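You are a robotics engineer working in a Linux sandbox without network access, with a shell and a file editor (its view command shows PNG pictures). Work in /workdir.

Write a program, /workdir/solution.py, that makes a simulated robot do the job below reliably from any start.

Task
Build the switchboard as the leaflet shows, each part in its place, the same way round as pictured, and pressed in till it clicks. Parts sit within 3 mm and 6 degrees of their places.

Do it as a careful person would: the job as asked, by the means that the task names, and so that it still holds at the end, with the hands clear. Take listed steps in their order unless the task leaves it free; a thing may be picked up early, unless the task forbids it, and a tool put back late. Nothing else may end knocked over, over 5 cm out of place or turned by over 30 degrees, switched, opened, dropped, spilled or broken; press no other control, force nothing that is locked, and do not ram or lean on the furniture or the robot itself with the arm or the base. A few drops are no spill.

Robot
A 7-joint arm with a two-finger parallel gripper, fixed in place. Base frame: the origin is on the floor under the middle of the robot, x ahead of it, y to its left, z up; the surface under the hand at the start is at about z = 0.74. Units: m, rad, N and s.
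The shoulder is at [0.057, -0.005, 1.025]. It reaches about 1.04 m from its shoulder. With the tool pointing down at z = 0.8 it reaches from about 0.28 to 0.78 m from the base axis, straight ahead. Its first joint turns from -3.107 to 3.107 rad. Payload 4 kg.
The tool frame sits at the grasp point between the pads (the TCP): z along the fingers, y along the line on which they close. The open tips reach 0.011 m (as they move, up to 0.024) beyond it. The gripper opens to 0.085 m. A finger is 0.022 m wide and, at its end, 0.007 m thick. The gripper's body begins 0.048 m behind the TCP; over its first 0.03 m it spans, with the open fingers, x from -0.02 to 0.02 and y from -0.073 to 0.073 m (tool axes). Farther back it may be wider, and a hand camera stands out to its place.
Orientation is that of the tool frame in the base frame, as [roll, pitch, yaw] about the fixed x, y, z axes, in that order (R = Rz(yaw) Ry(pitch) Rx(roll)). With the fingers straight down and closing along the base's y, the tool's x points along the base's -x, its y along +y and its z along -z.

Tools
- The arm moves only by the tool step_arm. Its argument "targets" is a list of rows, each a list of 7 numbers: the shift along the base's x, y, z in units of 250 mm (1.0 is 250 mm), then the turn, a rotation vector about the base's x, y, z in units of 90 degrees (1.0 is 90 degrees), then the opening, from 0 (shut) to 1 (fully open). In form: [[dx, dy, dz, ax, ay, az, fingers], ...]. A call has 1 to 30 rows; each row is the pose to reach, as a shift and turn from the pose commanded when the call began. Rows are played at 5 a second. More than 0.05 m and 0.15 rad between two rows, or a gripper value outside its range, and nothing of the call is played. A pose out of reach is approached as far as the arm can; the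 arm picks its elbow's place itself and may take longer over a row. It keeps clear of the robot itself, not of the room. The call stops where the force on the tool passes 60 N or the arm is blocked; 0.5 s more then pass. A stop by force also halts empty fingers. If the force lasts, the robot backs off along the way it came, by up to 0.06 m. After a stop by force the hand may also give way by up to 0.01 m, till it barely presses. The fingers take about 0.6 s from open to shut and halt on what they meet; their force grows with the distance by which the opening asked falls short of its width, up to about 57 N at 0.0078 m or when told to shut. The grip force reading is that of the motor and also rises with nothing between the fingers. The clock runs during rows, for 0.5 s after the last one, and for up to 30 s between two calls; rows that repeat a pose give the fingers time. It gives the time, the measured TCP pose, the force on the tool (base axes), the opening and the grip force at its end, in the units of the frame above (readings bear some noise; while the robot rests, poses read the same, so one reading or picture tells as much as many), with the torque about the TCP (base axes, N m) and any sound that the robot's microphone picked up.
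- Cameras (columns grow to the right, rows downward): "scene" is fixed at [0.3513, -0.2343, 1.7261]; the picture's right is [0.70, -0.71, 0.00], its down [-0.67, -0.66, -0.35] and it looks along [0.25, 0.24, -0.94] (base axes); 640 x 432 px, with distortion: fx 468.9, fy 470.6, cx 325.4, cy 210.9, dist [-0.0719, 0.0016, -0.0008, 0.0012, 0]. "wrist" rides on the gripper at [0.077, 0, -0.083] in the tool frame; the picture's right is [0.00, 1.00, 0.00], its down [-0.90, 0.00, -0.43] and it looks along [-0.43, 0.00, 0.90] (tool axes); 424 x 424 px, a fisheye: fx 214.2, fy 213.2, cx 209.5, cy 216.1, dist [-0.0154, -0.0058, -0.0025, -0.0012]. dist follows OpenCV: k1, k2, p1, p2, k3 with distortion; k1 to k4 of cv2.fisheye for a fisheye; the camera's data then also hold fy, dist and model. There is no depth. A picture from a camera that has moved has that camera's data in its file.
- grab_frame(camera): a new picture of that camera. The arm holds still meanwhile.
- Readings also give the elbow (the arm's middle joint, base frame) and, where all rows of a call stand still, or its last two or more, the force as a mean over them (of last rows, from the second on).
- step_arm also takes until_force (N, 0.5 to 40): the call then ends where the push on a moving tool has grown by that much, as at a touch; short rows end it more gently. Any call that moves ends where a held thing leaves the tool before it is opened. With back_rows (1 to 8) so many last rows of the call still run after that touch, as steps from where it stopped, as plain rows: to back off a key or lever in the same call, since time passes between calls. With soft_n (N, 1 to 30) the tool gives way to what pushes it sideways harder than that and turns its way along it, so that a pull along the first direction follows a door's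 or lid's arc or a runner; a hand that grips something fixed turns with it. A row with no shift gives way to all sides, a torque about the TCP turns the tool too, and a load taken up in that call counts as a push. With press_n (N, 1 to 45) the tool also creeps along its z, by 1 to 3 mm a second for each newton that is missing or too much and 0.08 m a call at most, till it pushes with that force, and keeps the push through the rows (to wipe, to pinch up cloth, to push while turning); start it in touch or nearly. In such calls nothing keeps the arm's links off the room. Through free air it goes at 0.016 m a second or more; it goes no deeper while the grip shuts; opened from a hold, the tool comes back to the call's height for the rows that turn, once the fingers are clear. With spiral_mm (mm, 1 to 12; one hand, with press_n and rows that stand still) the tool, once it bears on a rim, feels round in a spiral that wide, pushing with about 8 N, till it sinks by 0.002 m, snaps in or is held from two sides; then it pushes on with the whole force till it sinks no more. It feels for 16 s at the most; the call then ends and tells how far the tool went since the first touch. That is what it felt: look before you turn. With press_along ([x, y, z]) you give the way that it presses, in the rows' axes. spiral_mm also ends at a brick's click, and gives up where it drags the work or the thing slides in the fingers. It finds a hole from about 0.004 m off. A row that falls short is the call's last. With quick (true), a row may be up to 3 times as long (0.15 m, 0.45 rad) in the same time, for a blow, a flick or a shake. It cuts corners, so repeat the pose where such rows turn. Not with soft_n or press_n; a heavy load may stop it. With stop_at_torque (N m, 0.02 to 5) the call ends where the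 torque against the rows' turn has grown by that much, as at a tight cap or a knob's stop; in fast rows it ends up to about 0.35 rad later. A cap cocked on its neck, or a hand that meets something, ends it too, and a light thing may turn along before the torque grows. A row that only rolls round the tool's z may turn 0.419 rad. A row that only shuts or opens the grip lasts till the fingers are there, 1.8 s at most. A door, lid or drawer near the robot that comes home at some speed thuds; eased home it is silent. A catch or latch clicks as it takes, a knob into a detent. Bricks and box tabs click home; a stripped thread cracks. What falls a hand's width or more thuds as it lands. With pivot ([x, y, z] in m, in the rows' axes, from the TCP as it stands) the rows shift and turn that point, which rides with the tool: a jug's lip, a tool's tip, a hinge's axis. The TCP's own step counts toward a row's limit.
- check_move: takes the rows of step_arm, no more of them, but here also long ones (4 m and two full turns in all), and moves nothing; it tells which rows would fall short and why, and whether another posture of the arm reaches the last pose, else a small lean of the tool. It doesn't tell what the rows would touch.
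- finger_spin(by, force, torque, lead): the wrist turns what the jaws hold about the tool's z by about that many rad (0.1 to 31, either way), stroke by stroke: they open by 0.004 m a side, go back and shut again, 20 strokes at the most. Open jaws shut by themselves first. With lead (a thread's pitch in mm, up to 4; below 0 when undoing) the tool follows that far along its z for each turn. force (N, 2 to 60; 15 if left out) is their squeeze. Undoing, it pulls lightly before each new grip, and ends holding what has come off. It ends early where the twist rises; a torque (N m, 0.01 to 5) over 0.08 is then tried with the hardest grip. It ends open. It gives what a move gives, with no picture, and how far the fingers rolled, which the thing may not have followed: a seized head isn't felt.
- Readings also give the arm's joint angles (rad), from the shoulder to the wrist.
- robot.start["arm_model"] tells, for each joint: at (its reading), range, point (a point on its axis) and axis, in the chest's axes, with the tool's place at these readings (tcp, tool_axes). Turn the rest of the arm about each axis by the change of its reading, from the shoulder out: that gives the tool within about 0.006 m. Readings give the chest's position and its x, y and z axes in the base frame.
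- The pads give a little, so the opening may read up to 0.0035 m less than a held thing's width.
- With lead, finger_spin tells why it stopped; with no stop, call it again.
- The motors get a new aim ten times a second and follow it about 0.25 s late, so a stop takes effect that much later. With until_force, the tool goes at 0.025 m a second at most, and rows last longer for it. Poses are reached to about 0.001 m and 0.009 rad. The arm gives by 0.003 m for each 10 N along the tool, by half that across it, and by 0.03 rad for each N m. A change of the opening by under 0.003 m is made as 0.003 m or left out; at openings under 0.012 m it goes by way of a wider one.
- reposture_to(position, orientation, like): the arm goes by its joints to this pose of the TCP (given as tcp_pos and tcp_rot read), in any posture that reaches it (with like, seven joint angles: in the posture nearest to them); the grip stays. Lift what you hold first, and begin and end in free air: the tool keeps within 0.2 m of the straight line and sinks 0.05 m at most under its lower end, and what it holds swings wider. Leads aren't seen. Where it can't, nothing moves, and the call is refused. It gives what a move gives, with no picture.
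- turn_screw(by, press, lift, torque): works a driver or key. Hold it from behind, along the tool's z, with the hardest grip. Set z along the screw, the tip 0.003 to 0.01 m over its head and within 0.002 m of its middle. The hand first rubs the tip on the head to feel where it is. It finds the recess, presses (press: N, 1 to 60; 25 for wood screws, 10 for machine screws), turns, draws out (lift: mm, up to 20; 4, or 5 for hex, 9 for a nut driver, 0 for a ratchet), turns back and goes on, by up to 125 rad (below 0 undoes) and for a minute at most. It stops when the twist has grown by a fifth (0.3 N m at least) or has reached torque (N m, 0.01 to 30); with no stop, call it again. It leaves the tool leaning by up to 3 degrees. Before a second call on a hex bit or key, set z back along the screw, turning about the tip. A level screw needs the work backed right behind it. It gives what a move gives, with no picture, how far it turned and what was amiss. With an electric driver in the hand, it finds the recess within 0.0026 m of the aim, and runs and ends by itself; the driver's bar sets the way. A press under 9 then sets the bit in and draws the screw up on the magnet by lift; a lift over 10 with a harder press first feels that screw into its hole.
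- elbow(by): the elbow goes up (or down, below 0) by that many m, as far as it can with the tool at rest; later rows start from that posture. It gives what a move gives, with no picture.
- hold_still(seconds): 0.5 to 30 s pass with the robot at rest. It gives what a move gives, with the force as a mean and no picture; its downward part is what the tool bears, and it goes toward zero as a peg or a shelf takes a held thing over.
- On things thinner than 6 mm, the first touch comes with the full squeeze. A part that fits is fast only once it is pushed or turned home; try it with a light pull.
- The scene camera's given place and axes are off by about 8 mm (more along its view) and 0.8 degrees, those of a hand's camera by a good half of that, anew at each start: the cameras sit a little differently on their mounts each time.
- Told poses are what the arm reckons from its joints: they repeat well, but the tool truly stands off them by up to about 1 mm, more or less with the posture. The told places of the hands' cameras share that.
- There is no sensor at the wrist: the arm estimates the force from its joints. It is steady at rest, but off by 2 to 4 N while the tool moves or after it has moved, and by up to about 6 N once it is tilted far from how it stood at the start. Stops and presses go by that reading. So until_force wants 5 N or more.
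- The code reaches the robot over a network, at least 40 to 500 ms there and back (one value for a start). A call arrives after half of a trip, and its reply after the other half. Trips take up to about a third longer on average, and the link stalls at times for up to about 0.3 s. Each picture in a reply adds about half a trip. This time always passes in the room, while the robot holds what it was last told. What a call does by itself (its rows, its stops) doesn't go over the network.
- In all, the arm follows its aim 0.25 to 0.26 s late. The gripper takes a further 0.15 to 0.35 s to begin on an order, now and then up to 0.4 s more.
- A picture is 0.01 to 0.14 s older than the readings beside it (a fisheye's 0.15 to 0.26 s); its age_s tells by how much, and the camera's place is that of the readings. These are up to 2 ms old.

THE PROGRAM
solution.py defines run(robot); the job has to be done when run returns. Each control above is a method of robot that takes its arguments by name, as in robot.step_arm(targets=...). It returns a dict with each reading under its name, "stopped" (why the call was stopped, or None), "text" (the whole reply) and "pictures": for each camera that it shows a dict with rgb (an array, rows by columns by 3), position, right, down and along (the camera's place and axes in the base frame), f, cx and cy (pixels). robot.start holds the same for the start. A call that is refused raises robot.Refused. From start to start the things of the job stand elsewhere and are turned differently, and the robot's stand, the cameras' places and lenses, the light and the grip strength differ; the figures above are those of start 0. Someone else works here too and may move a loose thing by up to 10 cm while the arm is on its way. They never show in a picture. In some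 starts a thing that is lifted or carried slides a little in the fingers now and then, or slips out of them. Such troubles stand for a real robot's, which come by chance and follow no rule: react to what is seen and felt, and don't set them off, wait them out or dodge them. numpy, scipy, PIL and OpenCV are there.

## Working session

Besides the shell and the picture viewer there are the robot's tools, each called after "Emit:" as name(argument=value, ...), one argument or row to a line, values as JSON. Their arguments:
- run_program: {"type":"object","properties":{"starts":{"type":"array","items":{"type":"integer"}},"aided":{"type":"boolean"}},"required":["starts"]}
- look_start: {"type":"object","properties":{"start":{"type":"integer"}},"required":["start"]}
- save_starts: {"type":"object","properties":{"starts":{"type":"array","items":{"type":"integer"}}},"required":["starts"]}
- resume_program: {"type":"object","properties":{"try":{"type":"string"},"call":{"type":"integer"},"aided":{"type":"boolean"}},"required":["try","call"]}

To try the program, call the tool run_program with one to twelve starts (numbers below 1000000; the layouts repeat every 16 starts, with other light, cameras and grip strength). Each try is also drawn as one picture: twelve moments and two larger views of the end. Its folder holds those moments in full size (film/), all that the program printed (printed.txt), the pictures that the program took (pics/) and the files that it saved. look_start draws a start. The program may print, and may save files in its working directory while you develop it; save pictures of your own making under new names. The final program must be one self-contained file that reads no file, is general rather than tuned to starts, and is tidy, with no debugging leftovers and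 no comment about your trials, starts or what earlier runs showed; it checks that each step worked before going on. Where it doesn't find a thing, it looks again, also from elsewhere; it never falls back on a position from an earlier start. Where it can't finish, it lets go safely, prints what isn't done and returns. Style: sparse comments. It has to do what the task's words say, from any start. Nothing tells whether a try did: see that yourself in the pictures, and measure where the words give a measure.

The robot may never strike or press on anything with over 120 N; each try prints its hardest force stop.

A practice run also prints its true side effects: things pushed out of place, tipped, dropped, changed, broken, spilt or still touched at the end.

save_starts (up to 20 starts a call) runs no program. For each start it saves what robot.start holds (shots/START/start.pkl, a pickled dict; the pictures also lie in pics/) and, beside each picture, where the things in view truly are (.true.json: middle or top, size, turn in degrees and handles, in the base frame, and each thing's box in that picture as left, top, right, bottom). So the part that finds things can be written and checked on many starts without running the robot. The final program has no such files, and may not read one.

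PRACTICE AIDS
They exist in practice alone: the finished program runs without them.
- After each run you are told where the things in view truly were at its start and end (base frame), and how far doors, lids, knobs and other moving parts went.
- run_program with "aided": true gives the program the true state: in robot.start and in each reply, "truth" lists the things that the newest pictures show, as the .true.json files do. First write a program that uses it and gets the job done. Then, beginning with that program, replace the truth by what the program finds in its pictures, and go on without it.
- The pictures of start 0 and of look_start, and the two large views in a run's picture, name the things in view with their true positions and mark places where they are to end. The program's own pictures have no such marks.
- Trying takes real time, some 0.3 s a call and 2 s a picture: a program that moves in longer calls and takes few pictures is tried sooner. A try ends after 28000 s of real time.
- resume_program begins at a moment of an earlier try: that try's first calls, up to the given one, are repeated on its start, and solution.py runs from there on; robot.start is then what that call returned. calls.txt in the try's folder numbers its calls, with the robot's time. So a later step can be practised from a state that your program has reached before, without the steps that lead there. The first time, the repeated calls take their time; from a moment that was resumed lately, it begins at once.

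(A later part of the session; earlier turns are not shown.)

View /workdir/runs/040_start85/pics/519_scene.png

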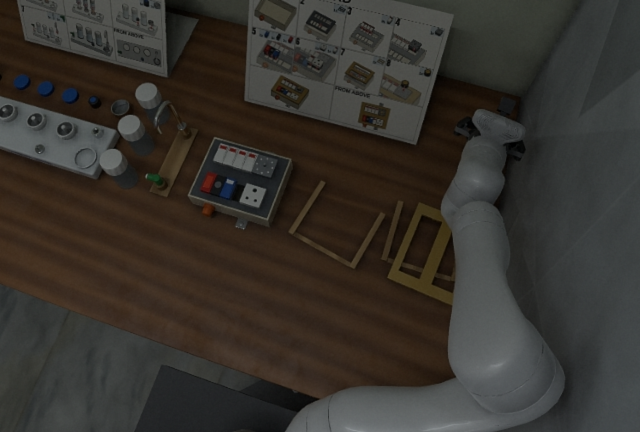

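```bash
cd /workdir; ls; wc -l src/*; cat src/b_arm.py
```

```text
__pycache__
build.sh
cal.pkl
cam.py
collect_tail.py
data.py
debug_tail.py
dev.py
drift.py
e1.py
e2.py
ed.py
exp1.py
exp_head.py
exp_press.py
kin.py
lib.py
m1.pkl
m2.pkl
m2.py
m3.py
meas.py
mk.sh
mk_resume.py
o1.txt
o2.txt
o3.txt
pics
rooms.pkl
runs
shots
sol_019.py
sol_033.py
solution.py
src
src_019
src_033
src_039
stand.pkl
start0
stat.pkl
t1.py
t_att.py
t_att2.py
t_c.py
t_cal.py
t_dark.py
t_dim.py
t_end.py
t_find.py
t_gl.py
t_ill.py
t_k.py
t_k2.py
t_k3.py
t_k4.py
t_k5.py
t_loop.py
t_map.py
t_moved.py
t_none.py
t_nw.py
t_plan.py
t_r.py
t_refit.py
t_room.py
t_rt.py
t_s.py
t_s2.py
t_s3.py
t_sl.py
t_sl2.py
t_sp.py
t_st.py
t_st2.py
t_stat.py
t_sv.py
t_tr.py
t_v.py
t_w.py
t_wall.py
tf.sh
things.pkl
tr.sh
util_head.py
v
  106 src/a_geometry.py
  203 src/b_arm.py
  215 src/c_models.py
  287 src/d_vision.py
  124 src/e_room.py
  202 src/f_search.py
  172 src/g_routes.py
  173 src/h_grips.py
  418 src/i_job.py
 1900 total


# ---------------------------------------------------------------- the arm

FULL_OPENING = 85.0
WRIST_LENGTH = 309.5
GIVE = 0.55  # mm for each newton of a press


def tip(opening):
    """How far the fingertips reach beyond the TCP."""
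    return np.sqrt(57.15 ** 2 - (opening / 2 - 5.3) ** 2) - 32.6


def finger_boxes(opening):
    """Pads, their backs, knuckles and links as (low, high) in the tool frame."""
    side, end = opening / 2, tip(opening)
    boxes = [((-11, side, end - 38), (11, side + 7.5, end)),
             ((-11, side, end - 38), (11, side + 13, end - 18)),
             ((-20, side - 2, end - 56), (20, side + 31, end - 37)),
             ((-14, 0, -92), (14, min(side + 44, 73), end - 46))]
    return [np.sort(np.array(box) * [1, s, 1], axis=0) for box in boxes for s in (1, -1)]


def box_skin(low, high, step):
    points = grid(*[np.linspace(a, b, int(np.ceil((b - a) / step)) + 1) for a, b in zip(low, high)]).reshape(-1, 3)
    return points[((points == low) | (points == high)).any(1)]


@cache
def hand_points(opening):
    """Points on the pads, and points on the rest of the hand up to the wrist."""
    boxes = finger_boxes(opening)
    pads = np.vstack([box_skin(*box, 7.5) for box in boxes[:4]])
    boxes = boxes[4:] + [((-58, -18, -112), (-34, 18, -79)), ((40, -46, -160), (72, 46, -128)),
                         ((60, -14, -114), (100, 14, -78))]
    angle, z = grid(np.radians(np.arange(0, 360, 22.5)), np.arange(-79, -330, -20)).reshape(-1, 2).T
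    radius = np.where(z > -125, 38, 46)
    tube = np.c_[radius * np.cos(angle), radius * np.sin(angle), z]
    return np.float32(pads), np.float32(np.vstack([box_skin(*box, 15) for box in boxes] + [tube]))


class Kinematics:
    def __init__(self, start):
        model = start['arm_model']
        chest = pose(np.array(start['chest position']) * 1e3, np.array(start['chest axes']).T)
        self.at = np.array(model['at'])
        self.limit = np.array(model['range'])
        self.points = apply(chest, np.array(model['point']) * 1e3)
        axes = np.array(model['axis']) @ chest[:3, :3].T
        self.axes = axes / np.linalg.norm(axes, axis=1, keepdims=True)
        self.cross = np.cross(np.eye(3)[None], self.axes[:, None])
        self.tcp = chest @ pose(np.array(model['tcp']) * 1e3, np.array(model['tool_axes']).T)

    def forward(self, joints):
        """Tool poses, joint places and joint axes for rows of joint angles."""
        angle = (joints - self.at)[..., None, None]
        steps = np.tile(np.eye(4), (len(joints), 7, 1, 1))
        steps[..., :3, :3] += np.sin(angle) * self.cross + (1 - np.cos(angle)) * (self.cross @ self.cross)
        steps[..., :3, 3] = self.points - np.einsum('njab,jb->nja', steps[..., :3, :3], self.points)
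        for j in range(1, 7):
            steps[:, j] = steps[:, j - 1] @ steps[:, j]
        points = np.einsum('njab,jb->nja', steps[..., :3, :3], self.points) + steps[..., :3, 3]
        return steps[:, 6] @ self.tcp, points, np.einsum('njab,jb->nja', steps[..., :3, :3], self.axes)

    def allowed(self, joints):
        inside = (joints > self.limit[:, 0] + 0.08) & (joints < self.limit[:, 1] - 0.08)
        return inside.all(-1) & (joints[..., 3] > 0.3) & (np.abs(joints[..., 5]) > 0.15)

    def solve(self, poses, swivel):
        """Elbow-up joint angles with the third joint given, and which of them are usable."""
        wrist = poses[:, :3, 3] - WRIST_LENGTH * poses[:, :3, 2]
        joints = np.tile([0, 0.6, swivel, 1.3, 0, 0, 0.0], (len(poses), 1))
        joints[:, 0] = np.arctan2(wrist[:, 1], wrist[:, 0] - self.points[0, 0]) + 0.5 * swivel
        free = [0, 1, 3]
        for _ in range(14):
            _, points, axes = self.forward(joints)
            slope = np.cross(axes[:, free], points[:, 5:6] - points[:, free])
            step = np.linalg.solve(slope @ slope.swapaxes(1, 2) + 30 * np.eye(3), slope @ (wrist - points[:, 5])[..., None])
            joints[:, free] += np.clip(step[..., 0], -0.4, 0.4)
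            joints[:, 3] = np.clip(joints[:, 3], 0.2, 2.6)
        tool, points, axes = self.forward(joints)
        basis = np.stack([np.cross(axes[:, 5], axes[:, 4]), axes[:, 5], axes[:, 4]], 1)
        rest = basis @ poses[:, :3, :3] @ tool[:, :3, :3].swapaxes(1, 2) @ basis.swapaxes(1, 2)
        joints[:, 4] = np.arctan2(rest[:, 1, 2], rest[:, 0, 2])
        joints[:, 5] = np.arccos(np.clip(rest[:, 2, 2], -1, 1))
        joints[:, 6] = np.arctan2(rest[:, 2, 1], -rest[:, 2, 0])
        return joints, self.allowed(joints) & (np.linalg.norm(wrist - points[:, 5], axis=1) < 2)

    def follow(self, joints, poses):
        """The postures that the arm will take along these poses, or None if it can't."""
        postures, grace = [], 4 * (joints[3] < 0.45 or not self.allowed(joints))
        for goal in poses:
            for _ in range(3):
                tool, points, axes = (a[0] for a in self.forward(joints[None]))
                error = np.r_[(goal[:3, 3] - tool[:3, 3]) * 1e-3, np.radians(turn_of(goal[:3, :3] @ tool[:3, :3].T))]
                slope = np.c_[np.cross(axes, tool[:3, 3] - points) * 1e-3, axes]
                joints = joints + slope @ np.linalg.solve(slope.T @ slope + 1e-5 * np.eye(6), error)
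            if np.abs(error).max() > 0.003 or len(postures) >= grace and not self.allowed(joints):
                return None
            postures.append(joints)
        return np.array(postures)


class Arm:
    def __init__(self, robot):
        self.robot = robot
        self.kinematics = Kinematics(robot.start)
        self.opening = FULL_OPENING
        self.holding = False
        self.clicks = self.catches = 0
        self.read(robot.start)
        self.aim = self.tcp

    def read(self, reply):
        self.tcp = pose(np.array(reply['tcp_pos']) * 1e3, Rotation.from_euler('xyz', reply['tcp_rot']).as_matrix())
        self.joints = np.array(reply['joint angles'])
        self.force = np.array(reply['wrist_force'])
        self.width = reply['grip_width'] * 1e3
        self.stopped = reply.get('stopped') or ''
        self.listen(reply)
        if self.stopped:
            self.aim = self.tcp
        if self.holding and ('left the tool' in self.stopped or self.width < 8):
            self.holding = False
            raise Trouble('the part left the fingers')

    def listen(self, reply):
        """Counts the clicks, and the catches that have taken and not let go again."""
        heard = ' '.join(row for row in reply.get('text', '').splitlines() if row.startswith('heard'))
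        clicks = heard.count('snap') + heard.count('click')
        self.clicks += clicks
        self.catches += clicks - heard.count('pop')

    def send(self, poses, **options):
        rows = [[*(p[:3, 3] - self.aim[:3, 3]) / 250, *turn_of(p[:3, :3] @ self.aim[:3, :3].T) / 90,
                 min(self.opening / 85.5, 1.0)] for p in poses]
        try:
            reply = self.robot.step_arm(targets=np.round(rows, 6).tolist(), **options)
        except self.robot.Refused as refusal:
            raise Trouble(refusal) from refusal
        self.aim = poses[-1]
        self.read(reply)

    def play(self, poses):
        """Moves through free air."""
        rows = [row for a, b in zip([self.aim, *poses], [*poses, poses[-1]]) for row in line(a, b, 45, swing=7.5)]
        for part in np.array_split(np.array(rows), -(-len(rows) // 24)):
            self.send(part)
            if 'left the tool' in self.stopped:
                self.send([self.aim] + line(self.aim, part[-1])[:29])
            if self.stopped:
                raise Trouble(self.stopped)
        distance, angle = gap(self.aim, self.tcp)
        share = 1.0 if distance > 1.6 or angle > 1.0 else 0.3
        self.aim = pose(self.aim[:3, 3] + share * (self.tcp[:3, 3] - self.aim[:3, 3]),
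                        turn(share * turn_of(self.tcp[:3, :3] @ self.aim[:3, :3].T)) @ self.aim[:3, :3])

    def move(self, goal, step=40.0):
        for _ in range(3):
            self.play(line(self.aim, goal, step))
            distance, angle = gap(goal, self.tcp)
            if distance < 1.6 and angle < 1.0:
                return
        raise Trouble('the arm does not get to its pose')

    def feel(self, goal, force=7.0):
        """Moves slowly and tells whether it touched something on the way."""
        self.send(line(self.aim, goal), until_force=force)
        return bool(self.stopped)

    def fingers(self, opening):
        self.opening, self.holding = opening, False
        self.send([self.aim] * 2)

    def push(self, force, poses=None, **options):
        """Presses down, at the spot or along the poses."""
        self.send(poses or [self.aim] * 7, press_n=force, press_along=[0, 0, -1], **options)
        self.aim = pose((*self.aim[:2, 3], self.tcp[2, 3] - GIVE * force), self.aim[:3, :3])

    def ease(self):
        """Stops pressing."""
        self.send(line(self.aim, pose((*self.aim[:2, 3], self.tcp[2, 3]), self.aim[:3, :3]), 8))

    def lift_elbow(self):
        """Swings a sagging elbow back up, as far as the wrist's joints allow."""
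        for share in 0.25, 0.5, 0.75:
            (joints,), (usable,) = self.kinematics.solve(self.tcp[None], share * self.joints[2])
            now, then = self.kinematics.forward(np.array([self.joints, joints]))[1][:, 3, 2]
            if usable and then > now + 5 and np.abs(joints - self.joints).max() < 1.6 and np.abs(joints[[4, 6]]).max() < 2.6:
                with suppress(self.robot.Refused):
                    self.read(self.robot.elbow(by=float(then - now) * 1e-3))
                return

    def reposture(self, goal, joints):
        with suppress(self.robot.Refused):
            reply = self.robot.reposture_to(position=(goal[:3, 3] * 1e-3).tolist(), like=joints.tolist(),
                                            orientation=Rotation.from_matrix(goal[:3, :3]).as_euler('xyz').tolist())
            self.aim = goal
            self.read(reply)
        if self.stopped or gap(goal, self.tcp)[0] > 5:
            self.aim = self.tcp
            raise Trouble('the arm did not change its posture')
```

```bash
cd /workdir; cat src/g_routes.py; cat build.sh mk.sh; cat ed.py
```

```text
# ---------------------------------------------------------------- getting about

def clearance(heights, poses, points):
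    """How far the points stay over the heights at each pose of the tool."""
    world = apply(np.float32(poses), np.float32(points))
    return (world[..., 2] - heights[map_cells(world)]).min(1)


class Obstacles:
    def __init__(self, room, things, target=None):
        self.room = room
        self.heights = np.maximum(room.heights, surface(things))
        if target is not None:
            under = np.zeros_like(self.heights)
            fill_map(under, apply(target.frame, target.model.vertices), target.top - TABLE + 10)
            self.heights[self.heights < under] = 0
        self.close = cv2.dilate(self.heights, disc(1)) + TABLE
        self.wide = cv2.dilate(self.heights, disc(4)) + TABLE

    def elbow_room(self, height):
        """For each spot: how far it is to anything of this height, or to the table's edge."""
        return cv2.distanceTransform(np.uint8((self.heights < height) & self.room.open), cv2.DIST_L2, 3) * CELL

    def room_for_hand(self, poses, opening):
        pads, rest = hand_points(round(opening))
        return (clearance(self.close, poses, pads) > 1.5) & (clearance(self.wide, poses, rest) > 4)

    def room_to_pass(self, poses, opening, load):
        """Whether the way is free, with wider margins away from its ends. A tight start has to ease quickly."""
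        points = np.vstack([*hand_points(round(opening)), load])
        middle = np.linalg.norm(poses[:, None, :3, 3] - poses[[0, -1], :3, 3], axis=2).min(1) > 30
        for heights, margins in (self.close, 1), (self.wide, np.where(middle, 8, -np.inf)):
            gaps = clearance(heights, poses, points)
            if (gaps < np.minimum(margins, gaps[0] + 6 * np.arange(len(poses)))).any():
                return False
        return True

    def room_for_arm(self, kinematics, joints):
        """How much more than their margins the links keep off the room, the robot's base and the side wall."""
        points = kinematics.forward(joints)[1]
        links = np.concatenate([np.linspace(points[:, a], points[:, b], 7, axis=1) for a, b in ((1, 3), (3, 5))], 1)
        return np.c_[links[..., 2] - self.room.around[map_cells(links)] - 55, np.hypot(*points[:, 5, :2].T) - 270,
                     points[:, [3, 5], 1] - self.room.right - [115, 70]].min(1)


def blend(start, goal, place, share, spin):
    (yaw, lean), last_lean = yaw_and_lean(start), yaw_and_lean(goal)[1]
    return pose(place, turn(Z, yaw + spin * share) @ turn(lean + (last_lean - lean) * share) @ DOWN)


class Pilot:
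    """Finds ways for the hand through free air and takes them."""

    def __init__(self, arm):
        self.arm, self.kinematics = arm, arm.kinematics
        self.box = None

    def stretch(self, poses):
        """How far the wrist is from the shoulder."""
        return np.linalg.norm(poses[..., :3, 3] - WRIST_LENGTH * poses[..., :3, 2] - self.kinematics.points[1], axis=-1)

    def way_up(self, end, level, free):
        """A place at this level that is in reach and has a free way to the pose; or None."""
        rise = level - end[2, 3]
        for inwards, sideways in product((0, 0.25, 0.5, 1), (0, 0.4, -0.4)):
            top = shifted(end, turn(Z, heading(end[:2, 3])) @ [-inwards, sideways, 1] * rise)
            if rise < 1 or self.stretch(top) < max(728, self.stretch(end)) and free(np.array([end, *line(end, top, 18)])):
                return top[:3, 3]
        return None

    def ways(self, start, goal, loaded, free):
        """Lists of corners with their shares of the turn, the cheapest first. A load keeps off the box."""
        first, last = start[:3, 3], goal[:3, 3]
        lowest = max(first[2], last[2])
        levels = {max(lowest, min(lowest + rise, 1060)) for rise in (0, 25, 50, 75, 100, 140, 200)}
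        tops = {level: [self.way_up(end, level, free) for end in (start, goal)] for level in levels}
        detours = [[], [(460, (first[1] + last[1]) / 2)]]
        if loaded:
            near, far = (spot(self.box, [135, y, 0])[:2] for y in (-120, 120))
            detours += [[near], [far], [near, far], [far, near]]
        short = wrap(yaw_and_lean(goal)[0] - yaw_and_lean(start)[0])
        ways = []
        for (level, ends), detour in product(tops.items(), detours):
            if any(end is None for end in ends):
                continue
            places = np.array([first, ends[0], *[(*corner, level) for corner in detour], ends[1], last])
            lengths = np.linalg.norm(np.diff(places, axis=0), axis=1)
            cost = lengths.sum() + level
            if loaded:
                local = apply(inverse(self.box), np.linspace(places[:-1], places[1:], 20).reshape(-1, 3))
                cost += 5 * lengths @ (np.abs(local[:, :2]) < [110, 95]).all(1).reshape(20, -1).mean(0)
            along = np.r_[0, np.cumsum(lengths[1:-1] + 1)]
            for spin in short, short - np.copysign(360, short):
                ways.append((cost + abs(spin), spin, places, np.r_[0, along / along[-1], 1]))
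                for stop in range(1, len(places) - 1):
                    ways.append((cost + 1.5 * abs(spin) + 60, spin, np.insert(places, stop, places[stop], 0),
                                 np.float64(np.arange(len(places) + 1) > stop)))
        return [way[1:] for way in sorted(ways, key=lambda way: way[0])]

    def route(self, start, joints, goal, obstacles, load, then=()):
        """Rows that lead to the goal, or None. Without joint angles only the hand's way is checked."""
        def free(poses):
            return obstacles.room_to_pass(poses, self.arm.width if len(load) else self.arm.opening, load)

        def suits_arm(rows):
            postures = self.kinematics.follow(joints, rows + list(then))
            if postures is None:
                return False
            slack = obstacles.room_for_arm(self.kinematics, np.vstack([joints, postures]))
            return slack[1:].min() > np.clip(slack[0] - 8, -40, 0) and slack[len(rows):].min() > 0

        hopeless = {}
        for spin, places, shares in self.ways(start, goal, len(load) > 0, free):
            if hopeless.get(spin, 0) > 12:
                continue
            stops = [blend(start, goal, place, share, spin) for place, share in zip(places, shares)]
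            legs = [(a, b, spin * change) for a, b, change in zip(stops, stops[1:], np.diff(shares)) if not np.allclose(a, b)]
            legs = legs or [(start, goal, 0)]
            if free(np.array([start, *chain(*[line(a, b, 18, change) for a, b, change in legs])])):
                rows = list(chain(*[[*line(a, b, 40, change), b] for a, b, change in legs]))
                if joints is None or suits_arm(rows):
                    return rows
                hopeless[spin] = hopeless.get(spin, 0) + 1
        return None

    def rise_to(self, place, obstacles, load):
        """Brings the hand upright to a place in free air, in whatever posture."""
        arm = self.arm
        for joints, yaw in product((arm.joints, None), (yaw_and_lean(arm.aim)[0], 180)):
            if rows := self.route(arm.aim, joints, pose(place, tool_axes(yaw)), obstacles, load):
                arm.play(rows)
                break
        if np.linalg.norm(arm.tcp[:3, 3] - place) > 60:
            raise NoWay('no way out of here')

    def travel(self, goal, obstacles, load=np.zeros((0, 3)), then=()):
        """Goes to the goal in a posture from which the arm can go on through the further poses."""
        arm = self.arm
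        if abs(arm.joints[2]) > 0.8:
            arm.lift_elbow()
        tidy = len(load) or abs(arm.joints[2]) < 1.0 or gap(arm.aim, goal)[0] < 100
        rows = self.route(arm.aim, arm.joints, goal, obstacles, load, then) if tidy else None
        if rows is None:
            place = 470, np.clip(goal[1, 3] / 2, obstacles.room.right + 330, 200), 1010
            hub = pose(place, tool_axes(np.clip((yaw_and_lean(goal)[0] - heading(goal[:2, 3])) % 360, 50, 310) + heading(place)))
            for swivel in 0.0, 0.5, -0.5, 1.0:
                joints, usable = self.kinematics.solve(hub[None], swivel)
                rows = self.route(hub, joints[0], goal, obstacles, load, then) if usable[0] else None
                if rows is not None:
                    break
            else:
                raise NoWay('no way there')
            self.rise_to(place, obstacles, load)
            arm.reposture(hub, joints[0])
        arm.play(rows)
        if gap(goal, arm.tcp)[0] > 1.6 or gap(goal, arm.tcp)[1] > 1:
            arm.move(goal)

    def effort(self, poses, obstacles):
        """How awkward each pose is for the arm; infinite where it is out of reach."""
        efforts = np.full(len(poses), np.inf)
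        for swivel in 0.0, 0.5, -0.5:
            todo = np.nonzero(np.isinf(efforts))[0]
            if len(todo):
                joints, usable = self.kinematics.solve(poses[todo], swivel)
                usable &= (obstacles.room_for_arm(self.kinematics, joints) > 0) & (np.abs(joints[:, [4, 6]]) < 2.85).all(1)
                strain = (4 * abs(swivel) + 6 * np.maximum(0.7 - joints[:, 3], 0) + 6 * np.maximum(0.5 - joints[:, 5], 0)
                          + 3 * np.maximum(np.abs(joints[:, [4, 6]]) - 2.2, 0).sum(1))
                efforts[todo[usable]] = strain[usable]
        return efforts
#!/bin/bash
cd /workdir; ./mk.sh; if [ "$1" = final ]; then cp lib.py solution.py; else cat lib.py debug_tail.py > solution.py; fi; python -m py_compile solution.py; python -m pyflakes lib.py 2>/dev/null
#!/bin/bash
cd /workdir; cat src/[a-z]_*.py > lib.py
def sub(p,a,b):
    p='/workdir/'+(p if p.endswith('tail.py') else 'src/'+p); s=open(p).read(); assert s.count(a)==1,(p,s.count(a),a); open(p,'w').write(s.replace(a,b))
```

```bash
cd /workdir; cat src/h_grips.py; cat debug_tail.py; cat dev.py
```

```text
# ---------------------------------------------------------------- choosing grips

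class Grip:
    """A pose of the tool in a part's frame: the pads close across a point and reach a depth beyond it."""

    def __init__(self, point, across, approach, depth, width, spare, cost, fits=False, skew=False):
        self.tool = pose(np.add(point, (depth - tip(width)) * approach), np.c_[np.cross(across, approach), across, approach])
        self.width, self.opening = width, width + spare
        self.cost, self.fits, self.skew = cost, fits, skew


@cache
def grips(kind):
    """Grips on opposite faces of a part; those with which it can be put in its place fit."""
    if kind in PLATES:
        width, depth, columns = (33.0, 3.0, [1]) if kind == 'frame' else (25.8, 0.5, [1, -1])
        return [Grip((WIDE_COLUMN * column, 0, 4), side * Y, -Z, depth, width, 13, 0, True) for column in columns for side in (1, -1)]
    if kind == 'knob':
        pinches = [((0, 0, 8), turn(Z, angle) @ Y, -Z, 24.0, 0) for angle in range(0, 180, 30)]
        pinches += [((0, 0, 11), Y, -Z, 24.0, 1), ((0, 0, 4), Y, -Z, 24.0, 1), ((0, 0, 7.5), Z, X, 15.0, 2)]
        depths = 4, 1.5
    else:
        pinches = [((0, 0, 26), Y, -Z, 44.3, 0), ((0, 0, 26), X, -Z, 44.3 if kind in WIDE else 21.7, 1)]
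        pinches += [((0, 0, 17), Z, X, 34.0, 2)] * (kind != 'dimmer')
        # Only the cap's lower edge is far enough from the table to tip a module that lies on its face.
        pinches += [((0, 0, 21), Y, turn(Y, 45) @ Z, 44.3, 2)]
        depths = 8, 5, 2.5, 0
    return [Grip(point, side * across, turn(across, angle) @ approach, depth, width, spare,
                 cost + 0.25 * max(5 - depth, 0) + (spare < 10) * 2, cost == 0 and angle == 0 and depth in (4, 5))
            for point, across, approach, width, cost in pinches for side in (1, -1)
            for angle in range(0, 360, 10) for depth in depths for spare in (14, 7)]


def skew_grips(thing):
    """Grips from any side, which only serve to carry a part as it lies."""
    model, result = thing.model, []
    for yaw, tilt, roll in product(range(0, 360, 10), range(-55, 56, 10), (0, -12, 12)):
        side, across, approach = (thing.frame[:3, :3].T @ tool_axes(yaw, tilt) @ turn(X, roll)).T
        skew = np.degrees(np.arccos(min(np.abs(across).max(), 1))) * (thing.kind != 'knob') + abs(roll)
        reach = model.vertices @ across
        point = model.middle + ((reach.max() + reach.min()) / 2 - model.middle @ across) * across
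        for depth, shift in product((4, 0, -4), (0, -6, 6)):
            cost = 3 + (skew / 12) ** 2 + (4 - depth) ** 2 / 12 + abs(shift) / 4
            result.append(Grip(point + shift * side, across, approach, depth, 2 * round(np.ptp(reach) / 2), 9, cost, skew=True))
    return result


def touches(thing):
    """Poses of the shut fingers with their lowest point on top of a part."""
    top = spot(inverse(thing.frame), np.r_[thing.middle[:2], thing.top])
    shifts = (0, -14, 14) if thing.kind != 'knob' and abs(thing.frame[2, 1]) < 0.1 and thing.frame[2, 2] < 0.5 else (0,)
    result = []
    for yaw, tilt, roll in product(range(0, 360, 15), range(-70, 51, 10), range(-40, 41, 10)):
        axes = tool_axes(yaw, tilt) @ turn(X, roll)
        side, across, approach = (thing.frame[:3, :3].T @ axes).T
        lift = np.sign(axes[2].round(2))
        point = top + 11 * lift[0] * side + 7 * lift[1] * across
        result += [Grip(point + shift * Y, across, approach, 0, 0, 0, abs(shift) / 4) for shift in shifts]
    return result


def backed_off(grasp, share=1.0):
    """A pose on the way by which the hand comes to a grasp and leaves it."""
    up = Z - grasp[..., :3, 1] * grasp[..., 2:3, 1]
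    result = grasp.copy()
    result[..., :3, 3] += share * (45 * up - 25 * grasp[..., :3, 2])
    return result


class Planner:
    """Chains grips and resting poses on a free spot of the table till a part can be put in its place."""

    def __init__(self, pilot):
        self.pilot = pilot
        self.failed = []

    def costs(self, options, frame, obstacles, choice=True):
        """The cost of each grip on a part at this pose; infinite where the hand doesn't get there."""
        grasps = frame @ np.array([grip.tool for grip in options])
        lean = np.degrees(np.arccos(np.clip(-grasps[:, 2, 2], -1, 1)))
        costs = np.array([grip.cost for grip in options]) + (lean / 30) ** 2 + np.maximum(-grasps[:, 2, 0], 0)
        sizes = np.array([(grip.width, grip.opening) for grip in options])
        usable = np.where(sizes[:, 0], (lean < 57) & (np.abs(grasps[:, 2, 1]) < 0.5), lean < 75)
        usable &= (self.pilot.stretch(grasps) < 750) & choice
        for share, column in (0, 1), (0, 0), (0.15, 1), (0.35, 1), (0.65, 1), (1, 1):
            for size in set(sizes[usable, column]):
                group = np.nonzero(usable & (sizes[:, column] == size))[0]
                usable[group] = obstacles.room_for_hand(backed_off(grasps[group], share), size)
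        if usable.any():
            ends = np.vstack([grasps[usable], backed_off(grasps[usable])])
            costs[usable] += self.pilot.effort(ends, obstacles).reshape(2, -1).max(0)
        for grasp in self.failed:
            costs += 6 * ((np.linalg.norm(grasps[:, :3, 3] - grasp[:3, 3], axis=1) < 15)
                          & (np.einsum('nab,ab->n', grasps[:, :3, :3], grasp[:3, :3]) > 2.9))
        return np.where(usable, costs, np.inf)

    def free_spot(self, obstacles):
        """A clear spot of the table before the box."""
        reach = np.hypot(GROUND[..., 0], GROUND[..., 1])
        merit = (np.minimum(obstacles.elbow_room(3), 65) + 0.5 * np.minimum(obstacles.elbow_room(60), 150)
                 - 0.08 * np.linalg.norm(GROUND - spot(self.pilot.box, [0, -150, 0]), axis=2)
                 - np.maximum(400 - reach, 0) - np.maximum(reach - 620, 0))
        return GROUND[np.unravel_index(merit.argmax(), merit.shape)].astype(float)

    def resting_poses(self, kind, ways, obstacles):
        place = self.free_spot(obstacles)
        return [resting(kind, turn(Z, yaw) @ axes, place) for axes in ways for yaw in range(0, 360, 45)]

    def plan(self, thing, seat, obstacles):
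        """The next grip, the pose to bring the part to, and whether that is its place; or None."""
        kind, options = thing.kind, grips(thing.kind)
        here = self.costs(options, thing.frame, obstacles)
        count = SYMMETRY.get(kind, 1)
        seats = [seat @ pose(axes=turn(Z, 360 * i / count)) for i in range(count)]
        bare = Obstacles(obstacles.room, [])
        fitting = np.array([grip.fits for grip in options])
        last = np.array([self.costs(options, frame, bare, fitting) for frame in seats])
        # The camera sees most of the board from its sides, and keeps clear of things on the left from the right.
        last += [[1 - (frame @ grip.tool)[1, 0] ** 2 + 0.3 * (frame @ grip.tool)[1, 0] if grip.fits else 0 for grip in options]
                 for frame in seats]
        if np.isfinite(here + last).any():
            goal, best = np.unravel_index((here + last).argmin(), last.shape)
            return options[best], seats[goal], True
        if kind in PLATES:
            return None
        if np.isinf(here).all():
            return self.fetch(thing, obstacles)
        ways = [*attitudes(kind), thing.frame[:3, :3]]
        return (self.regrip(kind, ways[:3], here, last.min(0), obstacles, 10) or self.fetch(thing, obstacles)
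                or self.regrip(kind, ways, here, last.min(0), obstacles, 0))

    def regrip(self, kind, ways, here, onward, obstacles, spare):
        """The first move of the cheapest chain through these attitudes, from each grip's cost now and at the end."""
        options, rests = grips(kind), self.resting_poses(kind, ways, obstacles)
        roomy = np.array([grip.opening - grip.width > spare or np.isfinite(cost) for grip, cost in zip(options, here)])
        there = np.array([self.costs(options, frame, obstacles, roomy) for frame in rests])
        for _ in range(5):
            through = there + (there + onward).min(1)[:, None] + 10
            onward = np.minimum(onward, through.min(0))
        goal, best = np.unravel_index((here + through).argmin(), through.shape)
        return (options[best], rests[goal], False) if np.isfinite(here[best] + through[goal, best]) else None

    def fetch(self, thing, obstacles):
        """A plan that brings a part to a free spot as it lies."""
        if np.linalg.norm((self.free_spot(obstacles) - thing.middle)[:2]) < 20:
            return None
        options = grips(thing.kind) + skew_grips(thing)
        here = self.costs(options, thing.frame, obstacles)
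        rests = self.resting_poses(thing.kind, [thing.frame[:3, :3]], obstacles)
        total = here + [self.costs(options, frame, obstacles, here < here.min() + 2) for frame in rests]
        goal, best = np.unravel_index(total.argmin(), total.shape)
        plan = (options[best], rests[goal], False) if np.isfinite(total.min()) else None
        return plan if plan and here[best] < 12 else self.drag(thing, obstacles) or plan

    def drag(self, thing, obstacles):
        """A plan that slides a part into the open under a fingertip."""
        options = touches(thing)
        here = self.costs(options, thing.frame, obstacles)
        shifts = np.array([turn(Z, angle) @ X * length for angle in range(0, 360, 15) for length in (40, 70, 100)])
        ends = thing.middle + shifts
        merits = (np.minimum(obstacles.elbow_room(60), 110) + np.minimum(obstacles.elbow_room(3), 50))[map_cells(ends)]
        merits -= 0.6 * np.maximum(np.hypot(ends[:, 0], ends[:, 1]) - 720, 0)
        core = apply(thing.frame, 0.85 * thing.model.points + 0.15 * thing.model.middle)
        for shift in shifts[np.argsort(-merits)[:36]]:
            if np.isfinite(here.min()) and not obstacles.heights[map_cells(np.linspace(core, core + shift, 10))].any():
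                total = here
                for share in 0.3, 0.6, 1:
                    total = total + self.costs(options, shifted(thing.frame, share * shift), obstacles, np.isfinite(total))
                if np.isfinite(total.min()):
                    return options[total.argmin()], shifted(thing.frame, shift), False
        return None


import pickle, time, traceback
MAXS=9
def _instrument():
    import functools
    G=globals(); out=open('trace.txt','w'); pk=open('log.pkl','wb'); depth=[0]; S={}
    def say(*a): print(f"{S.get('t',0):6.1f}",' '*depth[0]+' '.join(str(x) for x in a),file=out,flush=True)
    def fmt(x):
        if isinstance(x,Thing): return f'<{x.kind} {x.middle.round(1).tolist()} up{x.frame[2,:3].round(2).tolist()} yaw {heading(x.frame[:,0]):.0f} m {getattr(x,"match",0):.2f}>'
        if isinstance(x,Grip): return f'<grip {"xyz"[np.abs(x.tool[:3,1]).argmax()]} w{x.width} o{x.opening} c{x.cost:.1f}{" skew"*x.skew}>'
        if isinstance(x,np.ndarray) and x.shape==(4,4):
            y,l=yaw_and_lean(x) if x[2,2]<-0.3 else (heading(x[:,0]),x[2,:3]*10)
            return f'[{x[0,3]:.1f},{x[1,3]:.1f},{x[2,3]:.1f} y{y:.0f} l{l[0]:.0f},{l[1]:.0f}]'
        if isinstance(x,tuple): return ' '.join(fmt(y) for y in x)
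        if isinstance(x,(bool,int,float,str,np.bool_)) or x is None: return str(x)
        return ''
    def wrap_(owner,name,after=None,entry=True):
        f=getattr(owner,name) if owner else G[name]
        @functools.wraps(f)
        def g(*a,**k):
            args=fmt(a)
            if entry: say(name,args)
            depth[0]+=1; t0=time.process_time()
            try: r=f(*a,**k)
            except Trouble as e:
                depth[0]-=1; say(name,'!!',type(e).__name__,e); raise
            depth[0]-=1
            if after: say(name,'' if entry else args,'->',fmt(r),after(*a),f'({time.process_time()-t0:.1f}s)')
            return r
        if owner: setattr(owner,name,g)
        else: G[name]=g
    st=lambda arm,*a:f'tcp {fmt(arm.tcp)} F {arm.force.round().tolist()} w {arm.width:.1f} clicks {arm.clicks} q {arm.joints.round(1).tolist()} {arm.stopped[:60]}'
    for n in 'feel','push','fingers','reposture','lift_elbow': wrap_(Arm,n,st,False)
    wrap_(Pilot,'rise_to',lambda p,*a:st(p.arm),False); wrap_(Pilot,'travel',lambda p,*a:st(p.arm),False)
    for n in 'pick','lay','drag','insert','press','fasten','search','put_down': wrap_(Job,n)
    wrap_(Job,'choose',lambda *a:'',False); wrap_(Job,'aim',lambda j,*a:'hand '+fmt(j.held)+' tcp '+fmt(j.arm.tcp),False)
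    wrap_(Job,'take_stock',lambda j,*a:'\n'+'\n'.join('          '+fmt(t)+truth(t) for t in j.others()),False)
    def truth(t):
        T=[u for u in S.get('all',{}).values() if t.kind.split()[0] in u['name'] and (t.kind=='knob')==('knob' in u['name'])]
        if not T: return ''
        u=min(T,key=lambda u:np.linalg.norm(np.array(u['centre'])*1e3-t.middle))
        return f" TRUE d {(np.array(u['centre'])*1e3-t.middle).round(1).tolist()} yaw {u['yaw']} tilt {u['tilt']}"
    def keep(tag):
        def after(t,v,*a):
            pickle.dump(dict(tag=tag,kind=t.kind,frame=t.frame,n=S['n'],before=S['before'],others=[(o.kind,o.frame) for o in S['job'].others(t) if o.frame is not S['before']]),pk); pk.flush()
            return fmt(t)+f' pic {S["n"]}'+truth(t)+f' lead {t.lead:.2f}'
        return after
    for n in 'refit','refit_held':
        def pre(f):
            def g(t,*a): S['before']=t.frame; return f(t,*a)
            return g
        G[n]=pre(G[n]); wrap_(None,n,keep(n),False)
    read=Arm.read
    def rd(self,reply):
        S['t']=reply.get('time_s',0)
        for row in reply.get('text','').splitlines():
            if not row.startswith(('time_s','tcp_','wrist_force','mean force','torque','grip_width','grasp_force','joint angles','elbow','joints allow','chest ','stopped','stops so far','taken')): say('##',row[:160])
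        if reply.get('stopped') and 'as much as was asked' not in reply['stopped']: say('## stopped',reply['stopped'][:200])
        read(self,reply)
    Arm.read=rd
    look=Job.look
    def lk(self):
        S['job']=self; v=look(self); S['n']=S.get('n',-1)+1; r=S['reply']; p=dict(r['pictures']['wrist']); p['rgb']=cv2.imencode('.jpg',p['rgb'],[1,97])[1]
        pickle.dump(dict(tag='pic',n=S['n'],t=S['t'],pic=p,tcp=self.arm.tcp,opening=self.arm.width,joints=self.arm.joints,truth=r.get('truth'),error=self.mount.error,doubt=self.mount.doubt),pk); pk.flush()
        return v
    Job.look=lk
    tour=Job.tour
    def tr(self,*a): S['keep']=70; return tour(self,*a)
    Job.tour=tr
    ch=Job.choose
    def c2(self,*a): S['keep']=0; return ch(self,*a)
    Job.choose=c2
    se=Job.search
    def s2(self):
        S['ns']=S.get('ns',0)+1
        if S['ns']>MAXS: raise SystemExit('too many searches')
        return se(self)
    Job.search=s2
    run0=G['run']
    def run1(robot):
        t0=time.time(); gf=robot.grab_frame
        def grab(**k):
            reply=S['reply']=gf(**k)
            if reply.get('truth'):
                S['all']={k:u for k,u in S.get('all',{}).items() if S['t']-k[0]<S.get('keep',0)}
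                S['all'].update({(S['t'],i):u for i,u in enumerate(reply['truth'])})
            return reply
        robot.grab_frame=grab
        try: run0(robot)
        except SystemExit as e: print(e)
        except Exception: print(traceback.format_exc()[-700:])
        print(f'robot {S["t"]:.0f}s real {time.time()-t0:.0f}s cpu {time.process_time():.0f}s pics {S.get("n")} rss {__import__("resource").getrusage(0).ru_maxrss//1000}')
    G['run']=run1
_instrument()
from lib import *
import data,pickle,time
np.set_printoptions(precision=2,suppress=True,linewidth=200)
KIND={'module frame':'frame','cover plate':'cover','light switch module':'switch','bell push module':'bell push','pilot lamp module':'lamp','fuse module':'fuse','fan dimmer module':'dimmer','socket module':'socket','dimmer knob':'knob'}
def draw(view,things,f=3,half=None,size=None):
    im=cv2.resize(np.clip((view.rgb[...,::-1]/255.)**0.75*290,0,255).astype(np.uint8),None,fx=f,fy=f,interpolation=cv2.INTER_CUBIC)
    for t in things:
        P=view.back@t.frame
        pts,found,across,w=view.match(t.model,P,1.5)
        u=(view.pixels(apply(P,pts))+0.5)*f-0.5
        for (x,y),k in zip(u.round().astype(int),w): cv2.circle(im,(int(x),int(y)),1,(0,255,0) if k>0.3 else (0,0,255),-1)
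    if half:
        m=((view.pixels(spot(view.back,things[0].middle))+0.5)*f).astype(int).clip(0,424*f-1); im=cv2.copyMakeBorder(im,half,half,half,half,0)[m[1]:m[1]+2*half,m[0]:m[0]+2*half]
    if size: im=cv2.resize(im,(size,size),interpolation=cv2.INTER_AREA)
    return im
def sheet(T,n,name='v/a.png'):
    T=list(T)
    while len(T)%n: T.append(T[0]*0)
    cv2.imwrite(name,np.vstack([np.hstack(T[i:i+n]) for i in range(0,len(T),n)]))
def truths(L):
    out={}
    for l in L:
        for t in l['truth'] or []:
            if t['name'] in KIND: out[(t['name'],)+tuple(np.round(np.array(t['centre'][:2])/0.015).astype(int))]=t
    res=[]
    for t in out.values():
        if all(np.linalg.norm(np.subtract(t['centre'],o['centre']))>0.005 for o in res): res.append(t)
    return res
def views(s,tags,cal=None):
    L=data.load(s); m=Mount(L[1]['pic'],L[1]['tcp'])
    if cal is not None: m.error=cal; m.doubt=4
    return L,m,[View(l['pic'],l['opening'],m) for l in L if l['tag'] in tags]
def log(run):
    P,R={},[]
    with open(f'/workdir/runs/{run}/log.pkl','rb') as f:
        while True:
            try: e=pickle.load(f)
            except Exception: break
            if e['tag']=='pic': P[e['n']]=e
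            else: R.append(e)
    return P,R
def lview(e,error=None,doubt=None):
    p=dict(e['pic']); p['rgb']=cv2.imdecode(p['rgb'],1)
    m=Mount(p,e['tcp']); m.error=e['error'] if error is None else error; m.doubt=doubt or e['doubt']
    v=View(p,e['opening'],m); v.m=m; v.tcp=e['tcp']; return v
def row(T): return np.r_[T[:3,3],turn_of(T[:3,:3])]
def state(run,n,P=None,R=None,survey=None):
    """room and things as known just before picture n"""
    if P is None: P,R=log(run)
    err=P[max(P)]['error']; V=[lview(P[i],err,4) for i in range(16)]
    room=Room(V)
    r=[r for r in R if r['n']<=n][-1]
    things=[Thing(k,f) for k,f in r['others']]+[Thing(r['kind'],r['frame'])]
    if survey: V=[lview(P[i]) for i in survey]
    return room,things,V
def jobat(run,s,n,P=None,R=None,survey=range(16)):
    import cam
    if P is None: P,R=log(run)
    room,things,V=state(run,n,P,R); 
    first=[r for r in R][0]; 
    if survey!=range(16): V=[lview(P[i]) for i in survey]; r=[r for r in R if r['n']>max(survey)]; first=r[0] if r else R[-1]
    room.measure(V,[Thing(k,f) for k,f in first['others']]+[Thing(first['kind'],first['before'])])
    class Rb: pass
    rob=Rb(); rob.start=cam.start(s); job=Job(rob); job.room=room; job.pilot.box=things[0].frame
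    job.board=things[:1]; job.loose=things[1:]
    job.arm.tcp=job.arm.aim=P[n]['tcp']; job.arm.joints=P[n]['joints']
    return job
```

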